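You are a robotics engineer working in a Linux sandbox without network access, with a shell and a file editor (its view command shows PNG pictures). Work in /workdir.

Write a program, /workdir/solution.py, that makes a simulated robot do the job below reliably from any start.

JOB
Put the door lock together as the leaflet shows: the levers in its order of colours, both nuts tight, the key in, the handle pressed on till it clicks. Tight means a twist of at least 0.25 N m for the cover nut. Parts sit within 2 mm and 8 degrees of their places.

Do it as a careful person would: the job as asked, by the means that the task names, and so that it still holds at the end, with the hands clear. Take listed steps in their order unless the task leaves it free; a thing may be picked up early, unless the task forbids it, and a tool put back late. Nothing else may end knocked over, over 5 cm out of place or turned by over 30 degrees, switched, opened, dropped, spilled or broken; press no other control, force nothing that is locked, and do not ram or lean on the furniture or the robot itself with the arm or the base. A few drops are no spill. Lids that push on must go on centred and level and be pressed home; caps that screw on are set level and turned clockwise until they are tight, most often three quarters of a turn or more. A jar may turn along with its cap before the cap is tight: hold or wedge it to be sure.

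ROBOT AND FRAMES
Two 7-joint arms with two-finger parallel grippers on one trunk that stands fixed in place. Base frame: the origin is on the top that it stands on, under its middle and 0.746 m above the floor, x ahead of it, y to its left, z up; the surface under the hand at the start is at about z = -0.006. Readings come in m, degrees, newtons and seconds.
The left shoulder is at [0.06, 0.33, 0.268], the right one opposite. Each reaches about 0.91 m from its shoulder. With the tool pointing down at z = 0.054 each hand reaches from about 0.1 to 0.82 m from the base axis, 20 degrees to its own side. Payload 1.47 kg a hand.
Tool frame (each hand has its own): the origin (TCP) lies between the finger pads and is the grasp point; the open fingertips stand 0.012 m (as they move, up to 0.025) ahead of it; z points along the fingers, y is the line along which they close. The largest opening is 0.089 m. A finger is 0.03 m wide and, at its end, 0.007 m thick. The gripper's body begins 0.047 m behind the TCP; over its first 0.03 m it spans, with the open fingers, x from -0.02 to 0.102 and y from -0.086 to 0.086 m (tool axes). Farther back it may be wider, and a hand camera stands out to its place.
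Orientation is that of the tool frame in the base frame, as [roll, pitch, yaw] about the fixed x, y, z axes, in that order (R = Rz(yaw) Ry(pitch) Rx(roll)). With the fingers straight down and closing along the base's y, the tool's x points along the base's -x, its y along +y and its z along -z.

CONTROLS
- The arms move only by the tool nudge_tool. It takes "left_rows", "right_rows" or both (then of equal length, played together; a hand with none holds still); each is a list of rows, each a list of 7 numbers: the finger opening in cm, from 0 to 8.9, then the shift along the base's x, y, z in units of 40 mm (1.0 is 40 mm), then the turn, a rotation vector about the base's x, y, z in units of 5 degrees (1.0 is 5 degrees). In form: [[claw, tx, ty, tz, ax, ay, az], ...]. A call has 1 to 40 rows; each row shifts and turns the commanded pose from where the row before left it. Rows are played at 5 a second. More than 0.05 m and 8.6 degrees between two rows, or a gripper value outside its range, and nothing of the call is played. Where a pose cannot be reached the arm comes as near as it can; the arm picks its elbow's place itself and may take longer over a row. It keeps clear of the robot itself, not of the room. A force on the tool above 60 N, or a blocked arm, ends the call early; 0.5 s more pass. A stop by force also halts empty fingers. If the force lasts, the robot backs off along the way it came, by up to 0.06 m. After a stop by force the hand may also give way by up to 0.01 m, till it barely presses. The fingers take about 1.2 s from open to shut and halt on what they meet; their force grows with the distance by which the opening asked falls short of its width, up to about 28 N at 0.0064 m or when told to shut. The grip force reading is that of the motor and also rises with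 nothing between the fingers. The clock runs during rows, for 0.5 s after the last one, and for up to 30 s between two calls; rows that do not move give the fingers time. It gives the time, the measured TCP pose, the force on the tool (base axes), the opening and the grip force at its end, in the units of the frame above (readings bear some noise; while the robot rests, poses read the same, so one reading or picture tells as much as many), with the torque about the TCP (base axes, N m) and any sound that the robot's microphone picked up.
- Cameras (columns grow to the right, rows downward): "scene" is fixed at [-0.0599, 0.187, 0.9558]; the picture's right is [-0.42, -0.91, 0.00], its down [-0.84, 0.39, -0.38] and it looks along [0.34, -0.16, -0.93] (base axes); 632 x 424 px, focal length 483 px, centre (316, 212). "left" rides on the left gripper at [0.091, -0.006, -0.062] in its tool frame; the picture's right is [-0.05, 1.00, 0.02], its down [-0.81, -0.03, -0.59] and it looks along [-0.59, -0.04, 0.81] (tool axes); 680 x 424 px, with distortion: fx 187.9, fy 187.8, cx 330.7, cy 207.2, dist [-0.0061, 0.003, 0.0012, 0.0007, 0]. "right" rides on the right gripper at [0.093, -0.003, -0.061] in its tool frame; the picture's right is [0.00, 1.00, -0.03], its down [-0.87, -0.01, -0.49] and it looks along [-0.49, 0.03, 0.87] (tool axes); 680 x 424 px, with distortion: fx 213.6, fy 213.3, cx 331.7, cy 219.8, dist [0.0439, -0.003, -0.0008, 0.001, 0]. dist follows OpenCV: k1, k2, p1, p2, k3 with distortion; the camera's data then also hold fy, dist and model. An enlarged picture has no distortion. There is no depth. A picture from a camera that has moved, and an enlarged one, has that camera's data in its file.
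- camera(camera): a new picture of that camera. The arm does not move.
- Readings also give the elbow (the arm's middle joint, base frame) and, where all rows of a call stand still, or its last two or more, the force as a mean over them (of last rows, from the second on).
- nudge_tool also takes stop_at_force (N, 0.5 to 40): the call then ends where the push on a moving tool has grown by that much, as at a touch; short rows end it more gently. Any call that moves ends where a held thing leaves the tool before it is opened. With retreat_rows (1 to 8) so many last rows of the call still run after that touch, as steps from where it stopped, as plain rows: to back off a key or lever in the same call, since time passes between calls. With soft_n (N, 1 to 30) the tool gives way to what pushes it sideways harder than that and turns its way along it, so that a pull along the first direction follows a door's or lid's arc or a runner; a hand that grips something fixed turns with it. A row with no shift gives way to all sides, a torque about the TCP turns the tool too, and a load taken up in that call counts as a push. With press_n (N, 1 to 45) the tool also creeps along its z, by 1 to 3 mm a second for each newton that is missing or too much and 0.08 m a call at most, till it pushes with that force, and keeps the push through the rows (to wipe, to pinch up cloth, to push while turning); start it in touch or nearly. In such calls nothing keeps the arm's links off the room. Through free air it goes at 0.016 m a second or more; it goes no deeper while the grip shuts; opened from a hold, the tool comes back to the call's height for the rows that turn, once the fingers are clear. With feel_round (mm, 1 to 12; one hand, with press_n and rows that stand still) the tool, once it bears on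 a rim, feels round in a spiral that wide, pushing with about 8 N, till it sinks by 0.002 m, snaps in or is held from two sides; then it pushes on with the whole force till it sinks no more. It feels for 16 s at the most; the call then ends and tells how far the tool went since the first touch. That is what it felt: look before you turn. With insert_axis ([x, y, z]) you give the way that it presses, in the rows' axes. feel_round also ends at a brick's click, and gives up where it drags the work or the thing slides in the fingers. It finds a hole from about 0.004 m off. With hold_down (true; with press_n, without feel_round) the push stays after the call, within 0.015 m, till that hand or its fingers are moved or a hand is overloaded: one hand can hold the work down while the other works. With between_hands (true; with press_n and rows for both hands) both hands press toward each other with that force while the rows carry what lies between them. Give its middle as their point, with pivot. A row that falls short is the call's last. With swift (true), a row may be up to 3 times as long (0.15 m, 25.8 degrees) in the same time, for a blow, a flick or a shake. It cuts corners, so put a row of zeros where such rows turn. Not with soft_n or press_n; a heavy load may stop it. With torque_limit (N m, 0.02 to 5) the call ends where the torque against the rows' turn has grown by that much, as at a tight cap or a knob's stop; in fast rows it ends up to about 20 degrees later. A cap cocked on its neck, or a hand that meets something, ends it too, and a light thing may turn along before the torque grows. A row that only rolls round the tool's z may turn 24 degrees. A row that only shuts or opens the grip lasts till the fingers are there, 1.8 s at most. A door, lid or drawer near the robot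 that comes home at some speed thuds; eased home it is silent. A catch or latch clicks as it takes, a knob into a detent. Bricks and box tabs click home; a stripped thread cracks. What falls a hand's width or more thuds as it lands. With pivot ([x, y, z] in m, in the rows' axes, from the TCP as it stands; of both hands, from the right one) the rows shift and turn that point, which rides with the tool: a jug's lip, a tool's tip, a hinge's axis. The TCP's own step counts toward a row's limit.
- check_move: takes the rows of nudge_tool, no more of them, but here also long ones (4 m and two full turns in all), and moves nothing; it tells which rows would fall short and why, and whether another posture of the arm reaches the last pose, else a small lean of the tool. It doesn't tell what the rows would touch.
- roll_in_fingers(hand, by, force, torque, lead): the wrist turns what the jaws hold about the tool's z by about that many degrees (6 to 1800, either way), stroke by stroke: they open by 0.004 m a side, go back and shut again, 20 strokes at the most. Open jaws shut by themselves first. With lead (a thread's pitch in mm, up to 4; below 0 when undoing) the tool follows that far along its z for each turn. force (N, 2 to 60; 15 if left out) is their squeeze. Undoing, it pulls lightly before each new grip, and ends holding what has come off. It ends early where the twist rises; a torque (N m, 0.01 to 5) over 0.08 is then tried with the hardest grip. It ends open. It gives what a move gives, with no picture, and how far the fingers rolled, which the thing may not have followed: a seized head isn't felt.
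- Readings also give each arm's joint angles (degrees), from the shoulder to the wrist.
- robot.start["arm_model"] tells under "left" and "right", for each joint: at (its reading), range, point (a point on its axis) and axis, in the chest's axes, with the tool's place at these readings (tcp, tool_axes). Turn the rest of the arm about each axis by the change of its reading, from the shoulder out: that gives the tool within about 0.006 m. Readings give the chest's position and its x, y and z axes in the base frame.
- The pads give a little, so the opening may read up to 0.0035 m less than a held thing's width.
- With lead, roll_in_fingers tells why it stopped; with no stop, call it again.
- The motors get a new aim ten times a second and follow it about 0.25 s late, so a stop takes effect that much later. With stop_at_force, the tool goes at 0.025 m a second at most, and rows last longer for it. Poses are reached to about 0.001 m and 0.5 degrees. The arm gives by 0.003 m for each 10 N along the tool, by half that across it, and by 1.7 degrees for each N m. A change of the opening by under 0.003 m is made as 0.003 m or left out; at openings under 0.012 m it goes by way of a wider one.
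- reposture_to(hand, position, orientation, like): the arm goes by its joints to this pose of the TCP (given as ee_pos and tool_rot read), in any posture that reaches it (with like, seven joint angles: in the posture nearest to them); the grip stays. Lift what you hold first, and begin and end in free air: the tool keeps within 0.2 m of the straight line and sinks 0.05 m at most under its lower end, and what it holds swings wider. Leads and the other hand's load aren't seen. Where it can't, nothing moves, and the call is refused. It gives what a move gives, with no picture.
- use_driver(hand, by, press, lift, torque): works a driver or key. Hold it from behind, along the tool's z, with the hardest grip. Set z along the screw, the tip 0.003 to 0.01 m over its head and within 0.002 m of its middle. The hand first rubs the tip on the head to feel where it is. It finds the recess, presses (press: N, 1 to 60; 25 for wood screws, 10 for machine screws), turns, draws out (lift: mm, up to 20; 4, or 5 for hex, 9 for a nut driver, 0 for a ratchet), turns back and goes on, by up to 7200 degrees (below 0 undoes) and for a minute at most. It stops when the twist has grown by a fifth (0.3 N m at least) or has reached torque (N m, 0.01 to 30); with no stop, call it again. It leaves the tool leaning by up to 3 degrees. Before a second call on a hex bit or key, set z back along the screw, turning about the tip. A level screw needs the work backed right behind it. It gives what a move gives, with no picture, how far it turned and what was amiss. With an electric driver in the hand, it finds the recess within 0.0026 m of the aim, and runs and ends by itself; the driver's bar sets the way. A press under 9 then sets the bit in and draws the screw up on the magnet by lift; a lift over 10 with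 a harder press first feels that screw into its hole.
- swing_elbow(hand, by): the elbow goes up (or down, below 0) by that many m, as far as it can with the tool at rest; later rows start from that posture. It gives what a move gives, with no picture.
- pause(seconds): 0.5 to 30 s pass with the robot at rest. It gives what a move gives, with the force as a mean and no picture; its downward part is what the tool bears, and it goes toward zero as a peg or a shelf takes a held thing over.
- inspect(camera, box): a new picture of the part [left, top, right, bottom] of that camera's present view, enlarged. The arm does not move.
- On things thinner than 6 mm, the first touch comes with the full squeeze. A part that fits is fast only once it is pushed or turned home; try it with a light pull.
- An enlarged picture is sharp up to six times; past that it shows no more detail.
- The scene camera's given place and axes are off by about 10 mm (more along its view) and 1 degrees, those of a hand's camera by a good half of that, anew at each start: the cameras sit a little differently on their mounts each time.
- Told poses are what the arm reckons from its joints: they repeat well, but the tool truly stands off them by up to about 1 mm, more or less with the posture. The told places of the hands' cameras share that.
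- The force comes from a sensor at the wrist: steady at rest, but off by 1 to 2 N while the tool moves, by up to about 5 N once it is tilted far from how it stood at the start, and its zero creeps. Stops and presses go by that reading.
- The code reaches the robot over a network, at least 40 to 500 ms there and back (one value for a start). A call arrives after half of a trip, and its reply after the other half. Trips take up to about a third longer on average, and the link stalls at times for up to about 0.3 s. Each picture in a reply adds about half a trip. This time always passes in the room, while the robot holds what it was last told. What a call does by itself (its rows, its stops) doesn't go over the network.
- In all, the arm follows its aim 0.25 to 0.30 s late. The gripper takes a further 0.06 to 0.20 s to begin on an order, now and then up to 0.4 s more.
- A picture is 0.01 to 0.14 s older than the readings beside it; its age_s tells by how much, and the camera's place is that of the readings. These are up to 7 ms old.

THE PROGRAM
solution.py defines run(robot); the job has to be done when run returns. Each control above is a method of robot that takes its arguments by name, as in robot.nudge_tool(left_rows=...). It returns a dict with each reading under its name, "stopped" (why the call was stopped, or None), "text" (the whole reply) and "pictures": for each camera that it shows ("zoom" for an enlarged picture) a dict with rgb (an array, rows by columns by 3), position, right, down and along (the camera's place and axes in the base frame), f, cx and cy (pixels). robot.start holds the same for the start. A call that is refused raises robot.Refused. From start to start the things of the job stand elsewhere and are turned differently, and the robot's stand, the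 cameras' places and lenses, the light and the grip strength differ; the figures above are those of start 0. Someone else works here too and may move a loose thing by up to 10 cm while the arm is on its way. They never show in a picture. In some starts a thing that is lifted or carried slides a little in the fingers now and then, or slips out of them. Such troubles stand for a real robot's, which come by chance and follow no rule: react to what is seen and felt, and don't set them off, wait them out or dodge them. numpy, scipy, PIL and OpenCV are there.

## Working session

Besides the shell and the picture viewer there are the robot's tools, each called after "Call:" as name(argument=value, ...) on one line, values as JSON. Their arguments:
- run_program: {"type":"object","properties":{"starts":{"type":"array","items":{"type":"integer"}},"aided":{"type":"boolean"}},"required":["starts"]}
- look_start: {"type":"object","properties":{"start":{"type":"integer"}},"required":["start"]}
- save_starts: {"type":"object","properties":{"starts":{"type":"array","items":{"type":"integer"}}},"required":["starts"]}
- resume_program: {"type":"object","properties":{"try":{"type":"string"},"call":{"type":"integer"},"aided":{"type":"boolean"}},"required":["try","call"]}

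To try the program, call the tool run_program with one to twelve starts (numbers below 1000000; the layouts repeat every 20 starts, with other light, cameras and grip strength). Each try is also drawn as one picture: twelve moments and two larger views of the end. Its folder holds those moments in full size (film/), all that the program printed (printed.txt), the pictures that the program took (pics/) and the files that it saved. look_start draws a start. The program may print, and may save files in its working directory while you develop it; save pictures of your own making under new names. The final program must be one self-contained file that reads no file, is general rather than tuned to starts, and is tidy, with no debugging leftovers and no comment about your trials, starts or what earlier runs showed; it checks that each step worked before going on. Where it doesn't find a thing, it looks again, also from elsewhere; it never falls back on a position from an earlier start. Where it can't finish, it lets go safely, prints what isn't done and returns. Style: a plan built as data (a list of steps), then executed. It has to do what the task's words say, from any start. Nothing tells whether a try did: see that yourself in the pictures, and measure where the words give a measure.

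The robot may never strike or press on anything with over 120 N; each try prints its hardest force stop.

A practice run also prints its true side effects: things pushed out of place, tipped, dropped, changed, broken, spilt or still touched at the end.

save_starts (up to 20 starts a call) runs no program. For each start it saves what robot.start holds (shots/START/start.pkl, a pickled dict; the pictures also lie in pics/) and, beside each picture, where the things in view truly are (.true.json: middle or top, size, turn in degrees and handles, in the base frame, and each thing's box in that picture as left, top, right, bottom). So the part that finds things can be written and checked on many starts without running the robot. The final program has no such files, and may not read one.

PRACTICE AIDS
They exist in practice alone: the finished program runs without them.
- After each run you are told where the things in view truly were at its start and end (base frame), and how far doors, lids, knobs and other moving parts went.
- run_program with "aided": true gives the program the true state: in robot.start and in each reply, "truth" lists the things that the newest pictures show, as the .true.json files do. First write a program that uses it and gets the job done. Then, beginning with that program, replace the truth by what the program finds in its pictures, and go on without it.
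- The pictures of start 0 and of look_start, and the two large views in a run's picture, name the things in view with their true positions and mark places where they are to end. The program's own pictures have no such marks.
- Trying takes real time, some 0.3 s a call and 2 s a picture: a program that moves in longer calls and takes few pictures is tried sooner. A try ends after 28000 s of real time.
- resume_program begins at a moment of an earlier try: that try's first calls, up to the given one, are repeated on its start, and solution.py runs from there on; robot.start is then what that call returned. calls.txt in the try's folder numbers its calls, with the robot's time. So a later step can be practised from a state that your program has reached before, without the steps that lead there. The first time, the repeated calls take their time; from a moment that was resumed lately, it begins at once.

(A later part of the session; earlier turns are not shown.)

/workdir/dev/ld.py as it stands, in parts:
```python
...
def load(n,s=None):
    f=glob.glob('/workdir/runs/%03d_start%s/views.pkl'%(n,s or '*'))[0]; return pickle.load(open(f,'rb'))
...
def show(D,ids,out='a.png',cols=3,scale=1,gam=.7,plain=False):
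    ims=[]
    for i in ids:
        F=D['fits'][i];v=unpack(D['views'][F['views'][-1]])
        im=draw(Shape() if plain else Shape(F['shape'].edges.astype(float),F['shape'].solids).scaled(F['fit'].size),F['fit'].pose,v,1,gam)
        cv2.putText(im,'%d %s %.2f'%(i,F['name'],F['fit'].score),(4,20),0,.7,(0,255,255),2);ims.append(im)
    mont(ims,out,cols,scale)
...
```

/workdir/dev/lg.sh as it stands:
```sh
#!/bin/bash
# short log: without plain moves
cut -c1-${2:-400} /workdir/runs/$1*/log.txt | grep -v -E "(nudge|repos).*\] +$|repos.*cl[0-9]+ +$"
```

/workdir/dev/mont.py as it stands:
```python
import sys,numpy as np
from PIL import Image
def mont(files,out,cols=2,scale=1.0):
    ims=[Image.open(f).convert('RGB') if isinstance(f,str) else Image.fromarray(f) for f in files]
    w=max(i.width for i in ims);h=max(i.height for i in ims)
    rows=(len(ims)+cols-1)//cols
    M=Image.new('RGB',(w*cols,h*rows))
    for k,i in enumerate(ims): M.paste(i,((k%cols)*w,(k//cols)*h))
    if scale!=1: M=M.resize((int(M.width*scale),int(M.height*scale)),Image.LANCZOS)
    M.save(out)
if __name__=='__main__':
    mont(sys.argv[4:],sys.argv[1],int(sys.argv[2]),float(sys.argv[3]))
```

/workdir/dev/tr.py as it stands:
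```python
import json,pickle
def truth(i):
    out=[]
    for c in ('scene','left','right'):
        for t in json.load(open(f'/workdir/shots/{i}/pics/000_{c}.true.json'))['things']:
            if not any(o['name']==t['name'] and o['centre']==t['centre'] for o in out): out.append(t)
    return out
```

Call:
resume_program(try="017_start31", call=386)

```text
start 31: the program crashed; ended at 1472 s after 512 calls; force stops 0; side effects: lock handle is still touched; picture: runs/027_start31/film.png
truly, at the start (base frame, m): lock case middle [0.33, -0.294, 0.019], turned -68.0 degrees; red lock lever middle [0.312, -0.144, 0.016], turned 126.0 degrees; yellow lock lever middle [0.354, -0.117, 0.016], turned 121.0 degrees; green lock lever middle [0.458, -0.074, 0.016], turned -87.0 degrees; blue lock lever middle [0.408, -0.097, 0.016], turned 124.0 degrees; latch bolt middle [0.448, -0.26, 0.009], turned -88.0 degrees; dead bolt middle [0.531, -0.261, 0.009], turned -72.0 degrees; brass follower middle [0.484, -0.002, 0.012], turned -71.0 degrees; nylon spacer middle [0.294, 0.033, 0.002], turned -82.0 degrees; handle rose middle [0.371, -0.021, 0.003], turned -114.0 degrees; lock cover middle [0.378, -0.527, 0.022], turned 106.0 degrees; square spindle middle [0.476, -0.432, 0.031], turned -174.0 degrees; door key middle [0.485, -0.484, 0.039], turned -79.0 degrees; coil spring middle [0.485, -0.564, 0.026], turned 120.0 degrees; cover nut middle [0.541, -0.009, 0.009], turned 118.0 degrees; cover nut middle [0.258, -0.017, 0.009], turned 62.0 degrees
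truly, at the end (base frame, m): lock case middle [0.338, -0.295, 0.019], turned -72.0 degrees; latch bolt middle [0.371, -0.297, 0.012], turned -71.0 degrees; dead bolt middle [0.338, -0.33, 0.012], turned -72.0 degrees; brass follower middle [0.338, -0.244, 0.015], turned -70.0 degrees; handle rose middle [0.33, -0.246, 0.031], turned -140.0 degrees; lock cover middle [0.339, -0.296, 0.03], turned -71.0 degrees; square spindle middle [0.331, -0.247, 0.03], turned -70.0 degrees; door key middle [0.31, -0.324, 0.038], turned -71.0 degrees; cover nut middle [0.355, -0.272, 0.036], turned 31.0 degrees; cover nut middle [0.32, -0.358, 0.036], turned -38.0 degrees; door handle middle [0.314, -0.203, 0.063], turned -70.0 degrees; lever rest middle [0.382, -0.11, 0.007], turned -65.0 degrees; cover rest middle [0.358, -0.53, 0.008], turned -90.0 degrees; parts block middle [0.511, -0.495, 0.027], turned -79.0 degrees; door lock leaflet middle [0.681, -0.341, 0.138], turned -88.0 degrees; pack case middle [0.199, 0.162, 0.049], turned -136.0 degrees
Traceback (most recent call last):
  File "solution.py", line 9, in run
    K.execute(b,K.make_plan([])[7:])
    ~~~~~~~~~^^^^^^^^^^^^^^^^^^^^^^^
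  File "/workdir/dev/hooks.py", line 81, in execute
    PLAN[:]=[plan]; return _execute(bench,plan)
                           ~~~~~~~~^^^^^^^^^^^^
  File "/workdir/dev/lock.py", line 1623, in execute
    persist(action, bench, bench.parts[name])
    ~~~~~~~^^^^^^^^^^^^^^^^^^^^^^^^^^^^^^^^^^
  File "/workdir/dev/hooks.py", line 85, in persist
    return _persist(action,bench,*a)
  File "/workdir/dev/lock.py", line 1617, in persist
    return action(bench, *arguments)
  File "/workdir/dev/lock.py", line 1451, in press_home
    arm.withdraw(pose(z=30) @ over)
    ~~~~~~~~~~~~^^^^^^^^^^^^^^^^^^^
  File "/workdir/dev/lock.py", line 891, in withdraw
    self.move(pose(z=30) @ self.aim, step=8)
    ~~~~~~~~~^^^^^^^^^^^^^^^^^^^^^^^^^^^^^^^
  File "/workdir/dev/hooks.py", line 35, in move
    r=_move(self,*t,**k)
  File "/workdir/dev/lock.py", line 882, in move
    raise Setback(f"the {self.hand} hand did not get there: {reply['stopped'] or 'out of reach'}")
lock.Setback: the left hand did not get there: out of reach
```

```bash
cd /workdir && dev/lg.sh 027 230 | grep -v "torque_limit': 0.25} $"
```

```text
      fit0 v0 case: 0.69 seen 459 [0.32 0.07 0.08] [-0.01 -0.02 -0.12] 
      fit1 v1 first nut: 0.73 seen 166 [-0.13 -0.06  0.  ] [ 0.04 -0.01 -0.  ] 
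PRINT FITTED first nut [-0.13 -0.05  0.  ] [ 0.04 -0.01 -0.  ]
== tighten first nut call 392 cpu 1
      fit2 v2 case: 0.66 seen 571 [-0.5  -0.81  0.68] [-0.02 -0.01  0.1 ] 
      fit3 v3 first nut: 0.71 seen 165 [0.05 0.03 0.31] [-0.06  0.02  0.  ] 
      fit4 v4 case: 0.64 seen 559 [-0.21  0.09 -0.34] [-0.02 -0.03  0.05] 
      fit5 v5 first nut: 0.80 seen 154 [ 0.09  0.05 -0.21] [-0.19  0.04  0.  ] 
   #404 t609 r nudge [ 394.8 -350.8   51.2] g0.0 F [-0.3 -0.1  2.6] {'stop_at_force': 4} stopped in row 9 (right hand) TOUCH
   #405 t610 r nudge [ 394.9 -350.8   49.4] g0.0 F [-3.   0.5 15.3] {'press_n': 25, 'hold_down': True, 'insert_axis': [0, 0, -1]} 
      fit6 v6 case: 0.57 seen 335 [ 1.49  1.76 -0.4 ] [ 0.01 -0.03  0.38] 
      fit7 v7 first nut: 0.78 seen 145 [-0.18 -0.18 -0.1 ] [-0.02 -0.15 -0.  ] 
      fit8 v8 case: 0.58 seen 347 [ 0.05  0.15 -0.23] [ 0.01 -0.03  0.26] 
      fit9 v9 first nut: 0.78 seen 145 [-0.25 -0.27  0.08] [ 0.02 -0.14 -0.  ] 
      fit10 v10 case: 0.56 seen 339 [ 0.28 -0.23 -0.1 ] [ 0.02 -0.01  0.25] 
      fit11 v11 first nut: 0.75 seen 145 [-0.28 -0.29  0.21] [ 0.   -0.13  0.  ] 
      fit12 v12 case: 0.55 seen 335 [ 0.04 -0.19 -0.21] [0.  0.  0.1] 
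      fit13 v13 first nut: 0.74 seen 147 [-0.28 -0.31  0.26] [-0.02 -0.13  0.  ] 
      fit14 v14 case: 0.54 seen 342 [ 0.05 -0.18  0.1 ] [ 0.01 -0.    0.15] 
      fit15 v15 first nut: 0.62 seen 147 [-0.29 -0.27 -0.23] [ 0.04 -0.14 -0.  ] 
      fit16 v16 case: 0.53 seen 358 [ 0.14 -0.22  0.03] [ 0.01 -0.01  0.28] 
      fit17 v17 first nut: 0.56 seen 147 [-0.24 -0.22  0.3 ] [ 0.03 -0.15 -0.  ] 
   #516 t805 l nudge [ 344.5 -270.    64.2] g22.5 F [ 0.6 -2.  -0.4] {'torque_limit': 0.25} stopped in row 3 (left hand): the torque grew by the amount asked; the commanded pose is now the measured one
      fit18 v18 case: 0.57 seen 346 [ 0.06 -0.46  0.17] [ 0.01 -0.02  0.58] 
      fit19 v19 first nut: 0.79 seen 148 [-0.29 -0.33  0.5 ] [ 0.04 -0.11  0.  ] 
   #522 t816 l nudge [ 345.9 -268.3   64.2] g22.5 F [ 1.5  2.5 -0.1] {'torque_limit': 0.5} 
   #526 t826 l nudge [ 345.9 -268.1   64.7] g22.8 F [-0.9  3.   0.3] {'torque_limit': 0.5} 
   #530 t836 l nudge [ 345.4 -267.4   64.7] g22.5 F [-0.9  2.8  1.4] {'torque_limit': 0.5} 
   #534 t847 l nudge [ 346.4 -266.9   64.6] g22.5 F [-0.3  3.3  1.4] {'torque_limit': 0.5} 
   #538 t854 l nudge [ 345.1 -272.1   65.8] g22.5 F [ 0.9 -1.9 -0.4] {'torque_limit': 0.25} stopped in row 4 (left hand): the torque grew by the amount asked; the commanded pose is now the measured one
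== set_in second nut call 544 cpu 8
      fit20 v20 second nut: 0.64 seen 178 [1.08 1.38 0.01] [-0.03 -0.    0.  ] 
      fit21 v21 second nut: 0.79 seen 155 [ 0.12 -0.45 -0.33] [ 0.03 -0.1   0.  ] 
   #554 t880 r nudge [258.4 -18.1  36.7] g33.9 F [0.1 0.1 0.3] {'stop_at_force': 5} 
      fit22 v22 second nut: 0.78 seen 152 [-0.18 -0.02 -0.15] [ 0.01 -0.26  0.01] 
      fit23 v23 second nut: 0.73 seen 152 [-0.15  0.01 -0.13] [0.   0.02 0.01] 
PRINT held [-0.28 -0.01 -0.33] [ 0.01 -0.24  0.01]
      fit24 v24 second nut: 0.72 seen 153 [-0.14  0.05 -0.14] [0.   0.11 0.  ] 
      fit25 v25 case: 0.65 seen 526 [-3.47  4.03 -0.18] [-0.    0.04 -3.51] 
      fit26 v26 second nut: 0.75 seen 153 [-0.1  -0.01 -0.09] [0.01 0.05 0.  ] 
      fit27 v27 case: 0.68 seen 495 [ 0.12 -0.18 -0.23] [ 0.01  0.03 -0.19] 
PRINT depth [-0.41 -0.08  8.51] [-0.14  0.12  0.18]
   #567 t896 r nudge [ 317.2 -354.4   70.1] g22.5 F [ 0.4 -0.2  0.3] {'stop_at_force': 4.0} stopped in row 10 (right hand) TOUCH
PRINT depth [-0.34 -0.4  -0.09] [-0.04  0.02  0.18]
      fit28 v28 case: 0.68 seen 533 [-0.43  0.14 -0.13] [0.   0.02 0.06] 
      fit29 v29 second nut: 0.79 seen 167 [0.15 0.19 0.02] [ 0.03  0.07 -0.  ] 
PRINT FITTED second nut [0.13 0.2  0.02] [ 0.03  0.07 -0.  ]
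== tighten second nut call 572 cpu 10
      fit30 v30 case: 0.63 seen 587 [ 0.57 -0.28 -0.01] [-0.04 -0.   -0.08] 
      fit31 v31 second nut: 0.79 seen 167 [0.1  0.28 0.48] [-0.1   0.03  0.  ] 
      fit32 v32 case: 0.61 seen 495 [ 0.34 -0.5   0.08] [-0.03 -0.01  0.11] 
      fit33 v33 second nut: 0.75 seen 152 [0.02 0.14 0.02] [-0.11 -0.06  0.  ] 
   #585 t930 l nudge [ 349.3 -215.6   55. ] g0.0 F [-0.2 -0.6  0.5] {'stop_at_force': 4} stopped in row 11 (left hand) TOUCH
   #586 t931 l nudge [ 350.4 -216.9   54.8] g0.0 F [-1.5  2.   8.4] {'press_n': 25, 'hold_down': True, 'insert_axis': [0, 0, -1]} 
      fit34 v34 case: 0.52 seen 348 [ 3.5   0.51 -1.37] [-0.    0.04 -3.23] 
      fit35 v35 second nut: 0.78 seen 147 [-0.08  0.14  0.88] [-0.04 -0.08  0.  ] 
      fit36 v36 case: 0.50 seen 362 [0.61 1.49 0.96] [ 0.01 -0.01 -0.88] 
      fit37 v37 second nut: 0.78 seen 147 [ 0.07 -0.22 -0.67] [ 0.13 -0.04 -0.  ] 
      fit38 v38 case: 0.53 seen 356 [0.05 0.02 0.23] [ 0.02 -0.02 -0.1 ] 
      fit39 v39 second nut: 0.78 seen 147 [ 0.06 -0.21  0.03] [ 0.13 -0.06  0.  ] 
      fit40 v40 case: 0.55 seen 364 [-0.18 -0.05 -0.11] [-0.01 -0.    0.08] 
      fit41 v41 second nut: 0.77 seen 148 [ 0.11 -0.35  0.06] [ 0.18 -0.06 -0.  ] 
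      fit42 v42 case: 0.56 seen 361 [-0.1  -0.25  0.05] [ 0.01 -0.02 -0.02] 
      fit43 v43 second nut: 0.80 seen 148 [ 0.05 -0.18 -0.24] [ 0.09 -0.05 -0.  ] 
   #691 t1123 r nudge [ 315.8 -355.3   64.1] g22.5 F [ 0.5 -1.5  0.2] {'torque_limit': 0.25} stopped in row 7 (right hand): the torque grew by the amount asked; the commanded pose is now the measured one
      fit44 v44 case: 0.58 seen 349 [ 0.26  0.1  -0.26] [-0.   -0.01 -0.1 ] 
      fit45 v45 second nut: 0.80 seen 148 [ 0.06 -0.2   0.26] [ 0.12 -0.02 -0.  ] 
   #697 t1135 r nudge [ 316.7 -353.7   62.4] g22.8 F [-0.8  0.4  0.2] {'torque_limit': 0.5} 
   #701 t1146 r nudge [ 316.5 -353.7   63. ] g22.5 F [-0.7 -0.5  0.3] {'torque_limit': 0.5} 
   #705 t1156 r nudge [ 316.8 -353.8   62.8] g22.5 F [-0.1 -0.2  0.1] {'torque_limit': 0.5} 
   #709 t1166 r nudge [ 316.8 -353.8   62.6] g22.5 F [ 0.1 -0.3  0.2] {'torque_limit': 0.5} 
   #713 t1172 r nudge [ 315.8 -355.8   63.6] g22.5 F [ 0.  -2.4  0.1] {'torque_limit': 0.25} stopped in row 2 (right hand): the torque grew by the amount asked; the commanded pose is now the measured one
== set_in key call 719 cpu 20
      fit46 v46 key: 0.73 seen 50 [ 1.69  0.44 -0.02] [-0.13  0.03  0.89] 
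      fit47 v47 key: 0.77 seen 59 [ 0.16  0.11 -0.05] [-0.25  0.01  0.33] 
   #728 t1197 r nudge [ 484.8 -486.5   78.3] g16.5 F [-0.1  0.1  0.1] {'stop_at_force': 5} 
      fit48 v48 key: 0.57 seen 27 [ 0.22 -0.04  0.  ] [-0.06 -0.12  0.  ] 
      fit49 v49 key: 0.86 seen 28 [0.07 0.08 0.  ] [ 0.11 -0.04 -0.  ] 
PRINT held [-0.09  0.43 -0.09] [ 0.15  0.05 -0.  ]
      fit50 v50 key: 0.77 seen 28 [-0.02  0.05  0.  ] [ 0.09  0.02 -0.  ] 
      fit51 v51 case: 0.61 seen 684 [-5.42 -2.09  0.81] [0.06 0.01 2.78] 
      fit52 v52 cover: 0.90 seen 337 [ 0.07 -0.09 -0.03] [ 0.21  0.23 -0.11] 
      fit53 v53 key: 0.80 seen 28 [-0.2  0.   0. ] [0.02 0.1  0.  ] 
      fit54 v54 case: 0.61 seen 623 [ 0.25 -0.44 -0.42] [0.03 0.01 0.07] 
      fit55 v55 cover: 0.89 seen 317 [0.07 0.02 0.01] [ 0.08  0.02 -0.07] 
PRINT depth [ 0.18 -1.12 27.28] [-0.14 -0.21  0.08]
   #744 t1219 r nudge [ 305.2 -317.5   77. ] g3.9 F [-0.2  0.1  0.7] {'stop_at_force': 4.0} stopped in row 30 (right hand) TOUCH
PRINT depth [ 0.26 -0.74 -0.72] [-0.14 -0.22 -0.02]
      fit56 v56 case: 0.62 seen 644 [-0.07  0.62  0.08] [0.03 0.02 0.05] 
      fit57 v57 key: 0.72 seen 45 [-0.11 -0.1  -0.01] [-0.04  0.29  1.17] 
PRINT FITTED key [-0.29 -0.12 -0.01] [-0.04  0.29  1.17]
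== set_in spindle call 749 cpu 21
      fit58 v58 spindle: 0.67 seen 52 [ 1.25  1.07 -0.04] [0.07 0.57 0.05] 
      fit59 v59 spindle: 0.66 seen 63 [ 0.04 -0.17  0.01] [-0.01  0.14  0.07] 
   #756 t1234 r nudge [ 476.1 -436.3   69.9] g18.9 F [-0.1  0.3  0.4] {'stop_at_force': 5} 
      fit60 v60 spindle: 0.53 seen 47 [-0.22 -0.11  0.01] [-0.09 -0.23  0.03] 
      fit61 v61 spindle: 0.74 seen 56 [-0.06 -0.14 -0.01] [-0.08  0.13 -0.07] 
PRINT held [-0.21 -0.38 -0.27] [-0.17 -0.09 -0.04]
      fit62 v62 spindle: 0.65 seen 58 [-0.05 -0.13 -0.03] [ 0.13 -0.01  0.08] 
      fit63 v63 case: 0.60 seen 621 [-0.23 -0.78 -0.69] [0.03 0.   0.06] 
      fit64 v64 follower: 0.87 seen 117 [-0.74 -0.46  0.03] [-0.01 -0.02  0.14] 
      fit65 v65 spindle: 0.73 seen 58 [ 0.03 -0.12 -0.03] [0.15 0.06 0.08] 
      fit66 v66 case: 0.63 seen 581 [ 0.62  0.05 -0.14] [ 0.05  0.02 -0.05] 
      fit67 v67 follower: 0.85 seen 95 [-0.01 -0.08  0.05] [-0.05 -0.02  0.47] 
PRINT depth [-1.29  0.63 27.54] [0.09 0.24 0.04]
   #771 t1255 r nudge [ 323.1 -241.2   69. ] g7.5 F [-0.2  0.   0.9] {'stop_at_force': 4.0} stopped in row 30 (right hand) TOUCH
PRINT depth [-0.63  0.52  0.33] [0.09 0.24 0.04]
      fit68 v68 case: 0.60 seen 604 [-0.27  0.14  0.26] [ 0.02 -0.01  0.03] 
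      fit69 v69 spindle: 0.77 seen 38 [ 0.23  0.75 -0.01] [ 0.27  0.07 -0.2 ] 
PRINT FITTED spindle [ 0.2   0.88 -0.01] [ 0.27  0.07 -0.2 ]
== set_in rose call 776 cpu 22
      fit70 v70 rose: 0.84 seen 304 [-0.46  0.86 -0.21] [ 0.02 -0.13 -0.  ] 
      fit71 v71 rose: 0.89 seen 256 [-0.66 -0.11 -0.16] [ 0.07 -0.25 -0.  ] 
   #784 t1278 l nudge [371.5 -21.9  22.5] g50.7 F [-0.8  0.1  0.6] {'stop_at_force': 3} stopped in row 21 (left hand) TOUCH
      fit72 v72 rose: 0.87 seen 233 [-1.31  0.13  0.19] [ 0.05 -0.25  0.01] 
      fit73 v73 rose: 0.83 seen 232 [0.01 0.01 0.01] [ 0.04 -0.01  0.01] 
PRINT held [-1.3   0.14  1.33] [ 0.09 -0.26  0.03]
      fit74 v74 rose: 0.81 seen 233 [ 0. -0. -0.] [ 0.01 -0.01  0.02] 
      fit75 v75 case: 0.64 seen 422 [1.07 1.34 1.01] [ 0.   -0.05 -0.  ] 
      fit76 v76 spindle: 0.76 seen 38 [-0.67  0.01  0.01] [-0.06  0.3   0.22] 
      fit77 v77 rose: 0.82 seen 232 [0.03 0.02 0.03] [ 0.04 -0.01  0.01] 
      fit78 v78 case: 0.68 seen 358 [-0.07 -0.09  0.13] [-0.   -0.04  0.11] 
      fit79 v79 spindle: 0.69 seen 17 [-0.02 -0.04 -0.  ] [0.01 0.17 0.52] 
PRINT depth [-0.06 -0.39 34.13] [ 0.23 -0.19  0.33]
   #799 t1300 l nudge [ 324.5 -243.6   51.7] g39.6 F [-0.7 -0.1  0.5] {'stop_at_force': 4.0} stopped in row 37 (left hand) TOUCH
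PRINT depth [-0.23 -0.69  0.83] [ 0.23 -0.19  0.43]
      fit80 v80 case: 0.61 seen 461 [ 0.2  -0.06  0.12] [ 0.01 -0.03  0.18] 
      fit81 v81 rose: 0.85 seen 231 [ 0.06 -0.25  0.18] [-0.11  0.14  0.  ] 
PRINT FITTED rose [ 0.05 -0.26  0.18] [-0.11  0.14  0.  ]
== set_in handle call 804 cpu 24
      fit82 v82 handle: 0.72 seen 198 [ 1.94  1.15 -0.05] [0.03 0.01 0.22] 
      fit83 v83 handle: 0.71 seen 198 [-0.29 -0.01 -0.1 ] [ 0.1  -0.11  0.01] 
   #813 t1319 r nudge [ 552.  -557.1   74.3] g29.7 F [0.2 0.1 0.1] {'stop_at_force': 5} 
      fit84 v84 handle: 0.71 seen 168 [-0.11 -0.02  0.05] [-0.1   0.25  0.24] 
      fit85 v85 handle: 0.64 seen 151 [-1.24 -0.07  0.11] [-0.02 -0.31 -0.05] 
PRINT held [-1.32 -0.12  0.8 ] [-0.12 -0.06  0.19]
      fit86 v86 handle: 0.65 seen 150 [-0.07  0.04  0.07] [-0.02 -0.08 -0.01] 
      fit87 v87 case: 0.69 seen 585 [-0.81 -1.29 -0.8 ] [ 0.02 -0.02 -0.53] 
      fit88 v88 spindle: 0.75 seen 33 [ 0.23 -0.3  -0.01] [0.12 0.51 0.59] 
      fit89 v89 handle: 0.66 seen 169 [-0.08  0.03  0.03] [-0.07 -0.04  0.03] 
      fit90 v90 case: 0.70 seen 494 [ 0.14  0.23 -0.16] [ 0.03 -0.01 -0.02] 
      fit91 v91 spindle: 0.72 seen 23 [-0.21  0.01  0.  ] [-0.11  0.04  0.04] 
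PRINT depth [ 0.51  0.81 26.69] [-0.18 -0.04  1.16]
   #828 t1339 r nudge [ 321.2 -232.4   90.5] g17.1 F [0.  0.2 0.9] {'stop_at_force': 4.0} stopped in row 27 (right hand) TOUCH
PRINT depth [0.27 1.01 2.28] [-0.08 -0.04  1.16]
      fit92 v92 case: 0.64 seen 546 [0.62 0.81 0.2 ] [ 0.02 -0.   -0.66] 
      fit93 v93 handle: 0.48 seen 198 [ 0.47 -0.69 -0.03] [-0.25 -0.04  1.04] 
PRINT FITTED handle [ 0.48  0.06 -0.  ] [-0.25 -0.04  1.04]
== press_home handle call 833 cpu 25
      fit94 v94 case: 0.64 seen 586 [0.64 1.15 0.73] [ 0.01 -0.01  0.3 ] 
      fit95 v95 handle: 0.57 seen 200 [ 0.26 -0.36 -2.66] [-0.1  -0.12  0.24] 
   #842 t1362 l nudge [ 326.2 -243.4  112.6] g0.0 F [-0.4  0.4  1.2] {'stop_at_force': 4.0} stopped in row 11 (left hand) TOUCH
   #843 t1366 l nudge [ 326.8 -246.7  111.3] g0.0 F [-1.6  2.3 14.7] {'press_n': 15} heard: snap
PRINT right_joint angles: [-37.8, -34.5, 19.3, 79.9, -0.4, 135.1, 1.6]
right_elbow: [-0.0279, -0.2401, 0.5379]
left joints allow a turn about the tool's z of: [190.0, -200.0]
chest position: [-0.0001, -0.0001, 0.268]
chest axes: [[1.0, 0.0, 0.0002], [0.0, 1.0, -0.0001], [-0.0002, 0.0001, 1.0]]
heard: snap [-1.6  2.3 14.7]
   #844 t1369 l nudge [ 328.3 -248.9  111.2] g0.0 F [-2.4  4.2 30. ] {'press_n': 30} 
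PRINT nger_force: 0.1
right_joint angles: [-37.8, -34.5, 19.3, 79.9, -0.4, 135.1, 1.6]
right_elbow: [-0.0279, -0.2401, 0.5379]
left joints allow a turn about the tool's z of: [190.0, -200.0]
chest position: [-0.0002, 0.0, 0.268]
chest axes: [[1.0, 0.0, 0.0003], [0.0, 1.0, -0.0002], [-0.0003, 0.0002, 1.0]] [-2.4  4.2 30. ]
   #845 t1372 l nudge [ 330.2 -253.3  111.2] g0.0 F [-2.1  5.3 44.9] {'press_n': 45} 
PRINT nger_force: 0.0
right_joint angles: [-37.8, -34.5, 19.3, 79.9, -0.4, 135.1, 1.6]
right_elbow: [-0.0279, -0.2401, 0.5379]
left joints allow a turn about the tool's z of: [190.0, -200.0]
chest position: [-0.0002, 0.0, 0.268]
chest axes: [[1.0, 0.0, 0.0005], [0.0, 1.0, -0.0004], [-0.0005, 0.0004, 1.0]] [-2.1  5.3 44.9]
PRINT Trying again: the left hand did not get there: out of reach.
      fit96 v96 case: 0.59 seen 604 [-1.96  0.51  0.05] [ 0.03 -0.02  0.28] 
      fit97 v97 handle: 0.68 seen 185 [-0.11 -0.34  3.11] [0.   0.1  0.36] 
   #855 t1387 l nudge [ 325.3 -241.4  111.5] g0.0 F [-0.2 -0.1  0.7] {'stop_at_force': 4.0} stopped in row 14 (left hand) TOUCH
   #856 t1390 l nudge [ 326.6 -244.2  111.2] g0.0 F [-1.1  2.  14.4] {'press_n': 15} 
PRINT _force: 0.1
right_joint angles: [-37.8, -34.5, 19.3, 79.9, -0.4, 135.1, 1.6]
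right_elbow: [-0.0279, -0.2401, 0.5379]
left joints allow a turn about the tool's z of: [190.0, -200.0]
chest position: [-0.0001, -0.0001, 0.268]
chest axes: [[1.0, 0.0, 0.0002], [0.0, 1.0, -0.0001], [-0.0002, 0.0001, 1.0]] [-1.1  2.  14.4]
   #857 t1393 l nudge [ 328.  -247.   111.2] g0.0 F [-2.4  3.4 28.8] {'press_n': 30} 
PRINT _force: 0.0
right_joint angles: [-37.8, -34.5, 19.3, 79.9, -0.4, 135.1, 1.6]
right_elbow: [-0.0279, -0.2401, 0.5379]
left joints allow a turn about the tool's z of: [190.0, -200.0]
chest position: [-0.0002, -0.0001, 0.268]
chest axes: [[1.0, 0.0, 0.0003], [0.0, 1.0, -0.0002], [-0.0003, 0.0002, 1.0]] [-2.4  3.4 28.8]
   #858 t1396 l nudge [ 330.  -251.   111.2] g0.0 F [-3.4  6.3 45.7] {'press_n': 45} 
PRINT nger_force: 0.0
right_joint angles: [-37.8, -34.5, 19.3, 79.9, -0.4, 135.1, 1.6]
right_elbow: [-0.0279, -0.2401, 0.5379]
left joints allow a turn about the tool's z of: [190.0, -200.0]
chest position: [-0.0002, 0.0, 0.268]
chest axes: [[1.0, 0.0, 0.0005], [0.0, 1.0, -0.0004], [-0.0005, 0.0004, 1.0]] [-3.4  6.3 45.7]
PRINT Trying again: the left hand did not get there: out of reach.
      fit98 v98 case: 0.65 seen 582 [ 1.27  0.54 -0.02] [ 0.01 -0.02 -0.13] 
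      fit99 v99 handle: 0.63 seen 199 [-0.04 -0.03  0.25] [-0.02  0.    0.03] 
   #868 t1411 l nudge [ 326.5 -242.5  111.6] g0.0 F [-0.5 -0.3  0.7] {'stop_at_force': 4.0} stopped in row 15 (left hand) TOUCH
   #869 t1415 l nudge [ 327.7 -245.4  111.3] g0.0 F [-1.   1.8 13.8] {'press_n': 15} 
PRINT _force: 0.2
right_joint angles: [-37.8, -34.5, 19.3, 79.9, -0.4, 135.1, 1.6]
right_elbow: [-0.0279, -0.2401, 0.5379]
left joints allow a turn about the tool's z of: [190.0, -200.0]
chest position: [-0.0001, -0.0001, 0.268]
chest axes: [[1.0, 0.0, 0.0002], [0.0, 1.0, -0.0001], [-0.0002, 0.0001, 1.0]] [-1.   1.8 13.8]
   #870 t1418 l nudge [ 329.2 -248.   111.2] g0.0 F [-2.6  5.  30. ] {'press_n': 30} 
PRINT nger_force: 0.2
right_joint angles: [-37.8, -34.5, 19.3, 79.9, -0.4, 135.1, 1.6]
right_elbow: [-0.0279, -0.2401, 0.5379]
left joints allow a turn about the tool's z of: [190.0, -200.0]
chest position: [-0.0002, 0.0, 0.268]
chest axes: [[1.0, 0.0, 0.0003], [0.0, 1.0, -0.0002], [-0.0003, 0.0002, 1.0]] [-2.6  5.  30. ]
   #871 t1421 l nudge [ 331.  -251.6  111.3] g0.0 F [-3.2  5.5 44.9] {'press_n': 45} 
PRINT nger_force: 0.1
right_joint angles: [-37.8, -34.5, 19.3, 79.9, -0.4, 135.1, 1.6]
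right_elbow: [-0.0279, -0.2401, 0.5379]
left joints allow a turn about the tool's z of: [190.0, -200.0]
chest position: [-0.0002, 0.0, 0.268]
chest axes: [[1.0, 0.0, 0.0005], [0.0, 1.0, -0.0004], [-0.0005, 0.0004, 1.0]] [-3.2  5.5 44.9]
PRINT Trying again: the left hand did not get there: out of reach.
      fit100 v100 case: 0.65 seen 587 [ 1.25  1.06 -0.07] [ 0.01 -0.02  0.02] 
      fit101 v101 handle: 0.64 seen 200 [-0.01 -0.08 -0.03] [ 0.   -0.01  0.03] 
   #881 t1436 l nudge [ 327.8 -243.2  111.7] g0.0 F [-0.5 -0.2  0.8] {'stop_at_force': 4.0} stopped in row 15 (left hand) TOUCH
   #882 t1439 l nudge [ 329.1 -245.3  111.3] g0.0 F [-2.   3.  14.9] {'press_n': 15} 
PRINT _force: 0.1
right_joint angles: [-37.8, -34.5, 19.3, 79.9, -0.4, 135.1, 1.6]
right_elbow: [-0.0279, -0.2401, 0.5379]
left joints allow a turn about the tool's z of: [190.0, -200.0]
chest position: [-0.0001, -0.0001, 0.268]
chest axes: [[1.0, 0.0, 0.0002], [0.0, 1.0, -0.0001], [-0.0002, 0.0001, 1.0]] [-2.   3.  14.9]
   #883 t1442 l nudge [ 330.6 -249.2  111.3] g0.0 F [-2.5  4.8 29.9] {'press_n': 30} 
PRINT nger_force: 0.0
right_joint angles: [-37.8, -34.5, 19.3, 79.9, -0.4, 135.1, 1.6]
right_elbow: [-0.0279, -0.2401, 0.5379]
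left joints allow a turn about the tool's z of: [190.0, -200.0]
chest position: [-0.0002, 0.0, 0.268]
chest axes: [[1.0, 0.0, 0.0003], [0.0, 1.0, -0.0002], [-0.0003, 0.0002, 1.0]] [-2.5  4.8 29.9]
   #884 t1446 l nudge [ 332.4 -253.1  111.1] g0.0 F [-3.   6.7 45.6] {'press_n': 45} 
PRINT nger_force: 0.1
right_joint angles: [-37.8, -34.5, 19.3, 79.9, -0.4, 135.1, 1.6]
right_elbow: [-0.0279, -0.2401, 0.5379]
left joints allow a turn about the tool's z of: [190.0, -200.0]
chest position: [-0.0002, 0.0, 0.268]
chest axes: [[1.0, 0.0, 0.0005], [0.0, 1.0, -0.0004], [-0.0005, 0.0004, 1.0]] [-3.   6.7 45.6]
PRINT Trying again: the left hand did not get there: out of reach.
      fit102 v102 case: 0.65 seen 584 [ 1.49  0.39 -0.04] [ 0.01 -0.02  0.07] 
      fit103 v103 handle: 0.63 seen 198 [-0.02 -0.04  0.19] [ 0.   -0.01  0.03] 
   #894 t1461 l nudge [ 328.6 -244.2  111.4] g0.0 F [-0.7 -0.3  0.3] {'stop_at_force': 4.0} stopped in row 15 (left hand) TOUCH
   #895 t1464 l nudge [ 329.9 -246.9  111.3] g0.0 F [-1.8  2.1 15.1] {'press_n': 15} 
PRINT _force: 0.0
right_joint angles: [-37.8, -34.5, 19.3, 79.9, -0.4, 135.1, 1.6]
right_elbow: [-0.0279, -0.2401, 0.5379]
left joints allow a turn about the tool's z of: [190.0, -200.0]
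chest position: [-0.0001, -0.0001, 0.268]
chest axes: [[1.0, 0.0, 0.0002], [0.0, 1.0, -0.0001], [-0.0002, 0.0001, 1.0]] [-1.8  2.1 15.1]
   #896 t1467 l nudge [ 331.5 -250.6  111.1] g0.0 F [-3.7  4.4 30.3] {'press_n': 30} 
PRINT nger_force: 0.1
right_joint angles: [-37.8, -34.5, 19.3, 79.9, -0.4, 135.1, 1.6]
right_elbow: [-0.0279, -0.2401, 0.5379]
left joints allow a turn about the tool's z of: [190.0, -200.0]
chest position: [-0.0002, 0.0, 0.268]
chest axes: [[1.0, 0.0, 0.0003], [0.0, 1.0, -0.0002], [-0.0003, 0.0002, 1.0]] [-3.7  4.4 30.3]
   #897 t1470 l nudge [ 332.8 -253.8  111.1] g0.0 F [-3.7  6.2 45.6] {'press_n': 45} 
PRINT nger_force: 0.1
right_joint angles: [-37.8, -34.5, 19.3, 79.9, -0.4, 135.1, 1.6]
right_elbow: [-0.0279, -0.2401, 0.5379]
left joints allow a turn about the tool's z of: [190.0, -200.0]
chest position: [-0.0002, 0.0, 0.268]
chest axes: [[1.0, 0.0, 0.0005], [0.0, 1.0, -0.0004], [-0.0005, 0.0004, 1.0]] [-3.7  6.2 45.6]
```

View /workdir/runs/027_start31/film.png

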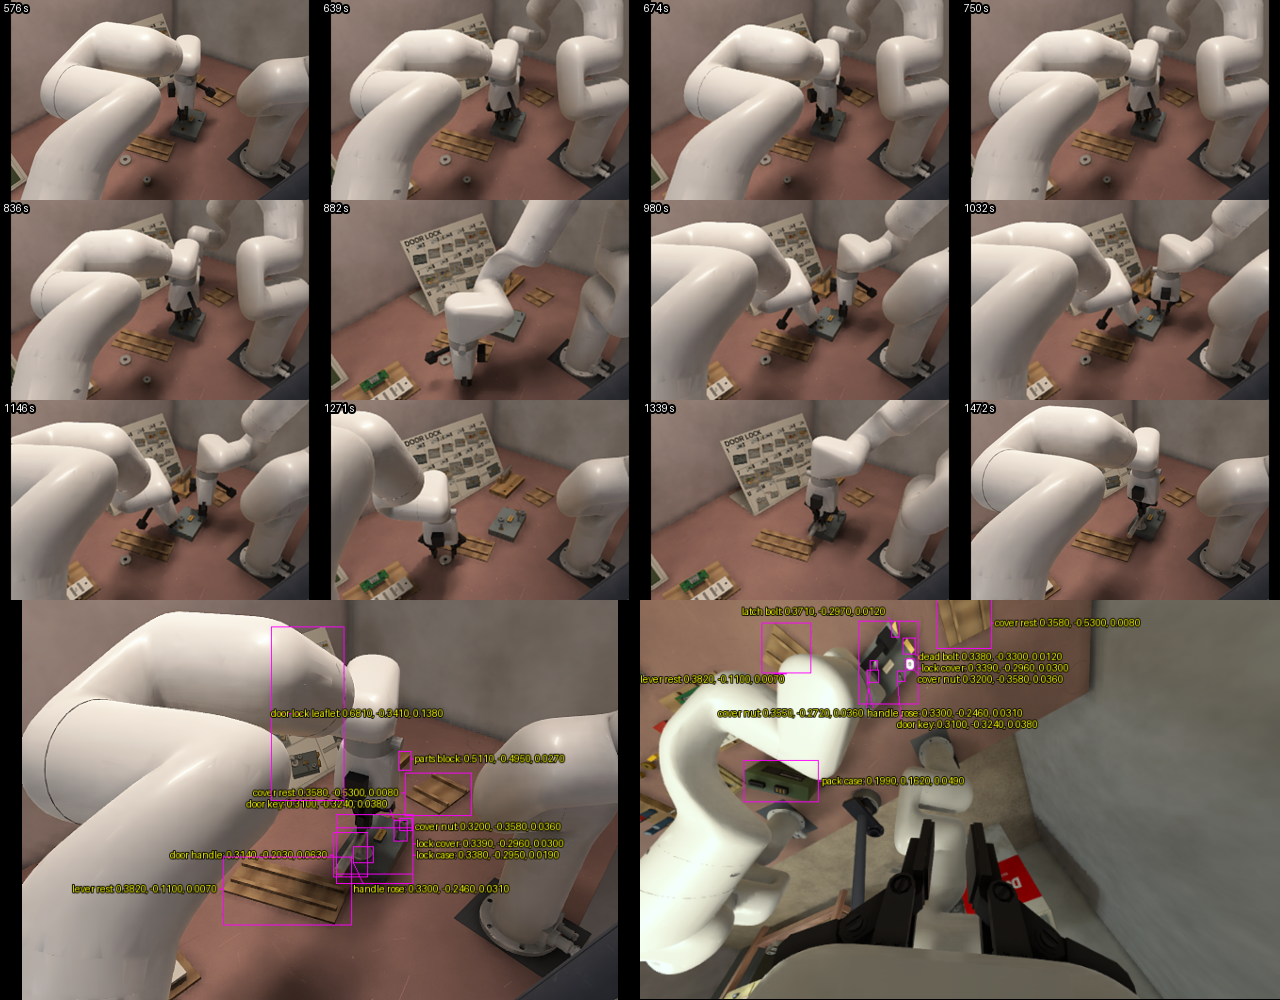

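```bash
cd /workdir && grep -A3 "^   #845" runs/027*/log.txt | head -1; grep "^   #84[67]\|^   #54[0-4]\|^   #71[5-9]\|^   #40[5-9]\|^   #58[5-9]\|^   #590" runs/027*/log.txt | cut -c1-100; cd dev; python3 -c "
from ld import *
D=load(27); show(D,[49,59,69,79,85,89,93,95,97],cols=3,scale=.62)"
```

```text
   #845 t1372 l nudge [ 330.2 -253.3  111.2] g0.0 F [-2.1  5.3 44.9] {'press_n': 45} 
   #405 t610 r nudge [ 394.9 -350.8   49.4] g0.0 F [-3.   0.5 15.3] {'press_n': 25, 'hold_down': Tru
   #406 t612 l nudge [ 344.5 -269.1   64.3] g32.1 F [ 0.  -0.1  0. ]  
   #407 t613 l nudge [ 346.4 -270.    65. ] g22.5 F [ 2.4 -2.5 -0.3]  
   #408 t616 l nudge [ 346.  -269.2   64.9] g22.5 F [ 2.6 -0.5 -0.7] {'torque_limit': 0.25} 
   #409 t618 l nudge [ 343.9 -270.    63.9] g32.4 F [ 0.   0.3 -0.2]  
   #540 t856 l nudge [ 344.4 -269.2   63.6] g32.4 F [-0.5 -0.4 -0.1]  
   #541 t858 r nudge [ 394.9 -350.4   71. ] g0.0 F [0.4 0.  0.5]  
   #542 t860 r nudge [ 404.7 -367.   126.9] g0.0 F [0.2 0.1 0.5]  
   #543 t861 l nudge [ 345.1 -269.5   93.8] g32.4 F [-0.7  0.1 -0.2]  
   #544 t863 l nudge [ 345.3 -270.2  138.5] g32.4 F [-0.7 -0.5 -0.2]  
   #585 t930 l nudge [ 349.3 -215.6   55. ] g0.0 F [-0.2 -0.6  0.5] {'stop_at_force': 4} stopped in 
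   #586 t931 l nudge [ 350.4 -216.9   54.8] g0.0 F [-1.5  2.   8.4] {'press_n': 25, 'hold_down': Tru
   #587 t933 r nudge [ 316.3 -354.1   64. ] g32.1 F [0.1 0.2 0.1]  
   #588 t934 r nudge [ 315.5 -354.9   63.1] g22.5 F [-1.7 -2.2  1.3]  
   #589 t937 r nudge [ 315.5 -355.1   63. ] g22.5 F [ 0.1 -2.4  0.2] {'torque_limit': 0.25} 
   #590 t938 r nudge [ 316.2 -354.2   64.3] g32.1 F [0.  0.2 0.2]  
   #715 t1174 r nudge [ 316.4 -354.    62.5] g32.4 F [-0.1  0.2  0.1]  
   #716 t1176 l nudge [ 348.6 -215.7   65.1] g0.0 F [-1.  -0.1  0.2]  
   #717 t1178 l nudge [ 351.6 -206.7  140.1] g0.0 F [-0.4  0.2  0. ]  
   #718 t1179 r nudge [ 316.8 -354.5   93.2] g32.4 F [-0.1  0.2  0.2]  
   #719 t1181 r nudge [ 316.4 -353.6  137.5] g32.4 F [ 0.2  0.  -0.1]  
   #846 t1374 l nudge [ 327.5 -246.5  111.3] g0.0 F [ 0.3 -2.1  8.2]  
   #847 t1375 l nudge [ 326.3 -244.6  111.6] g0.0 F [ 0.  -1.6  3.2]  
```

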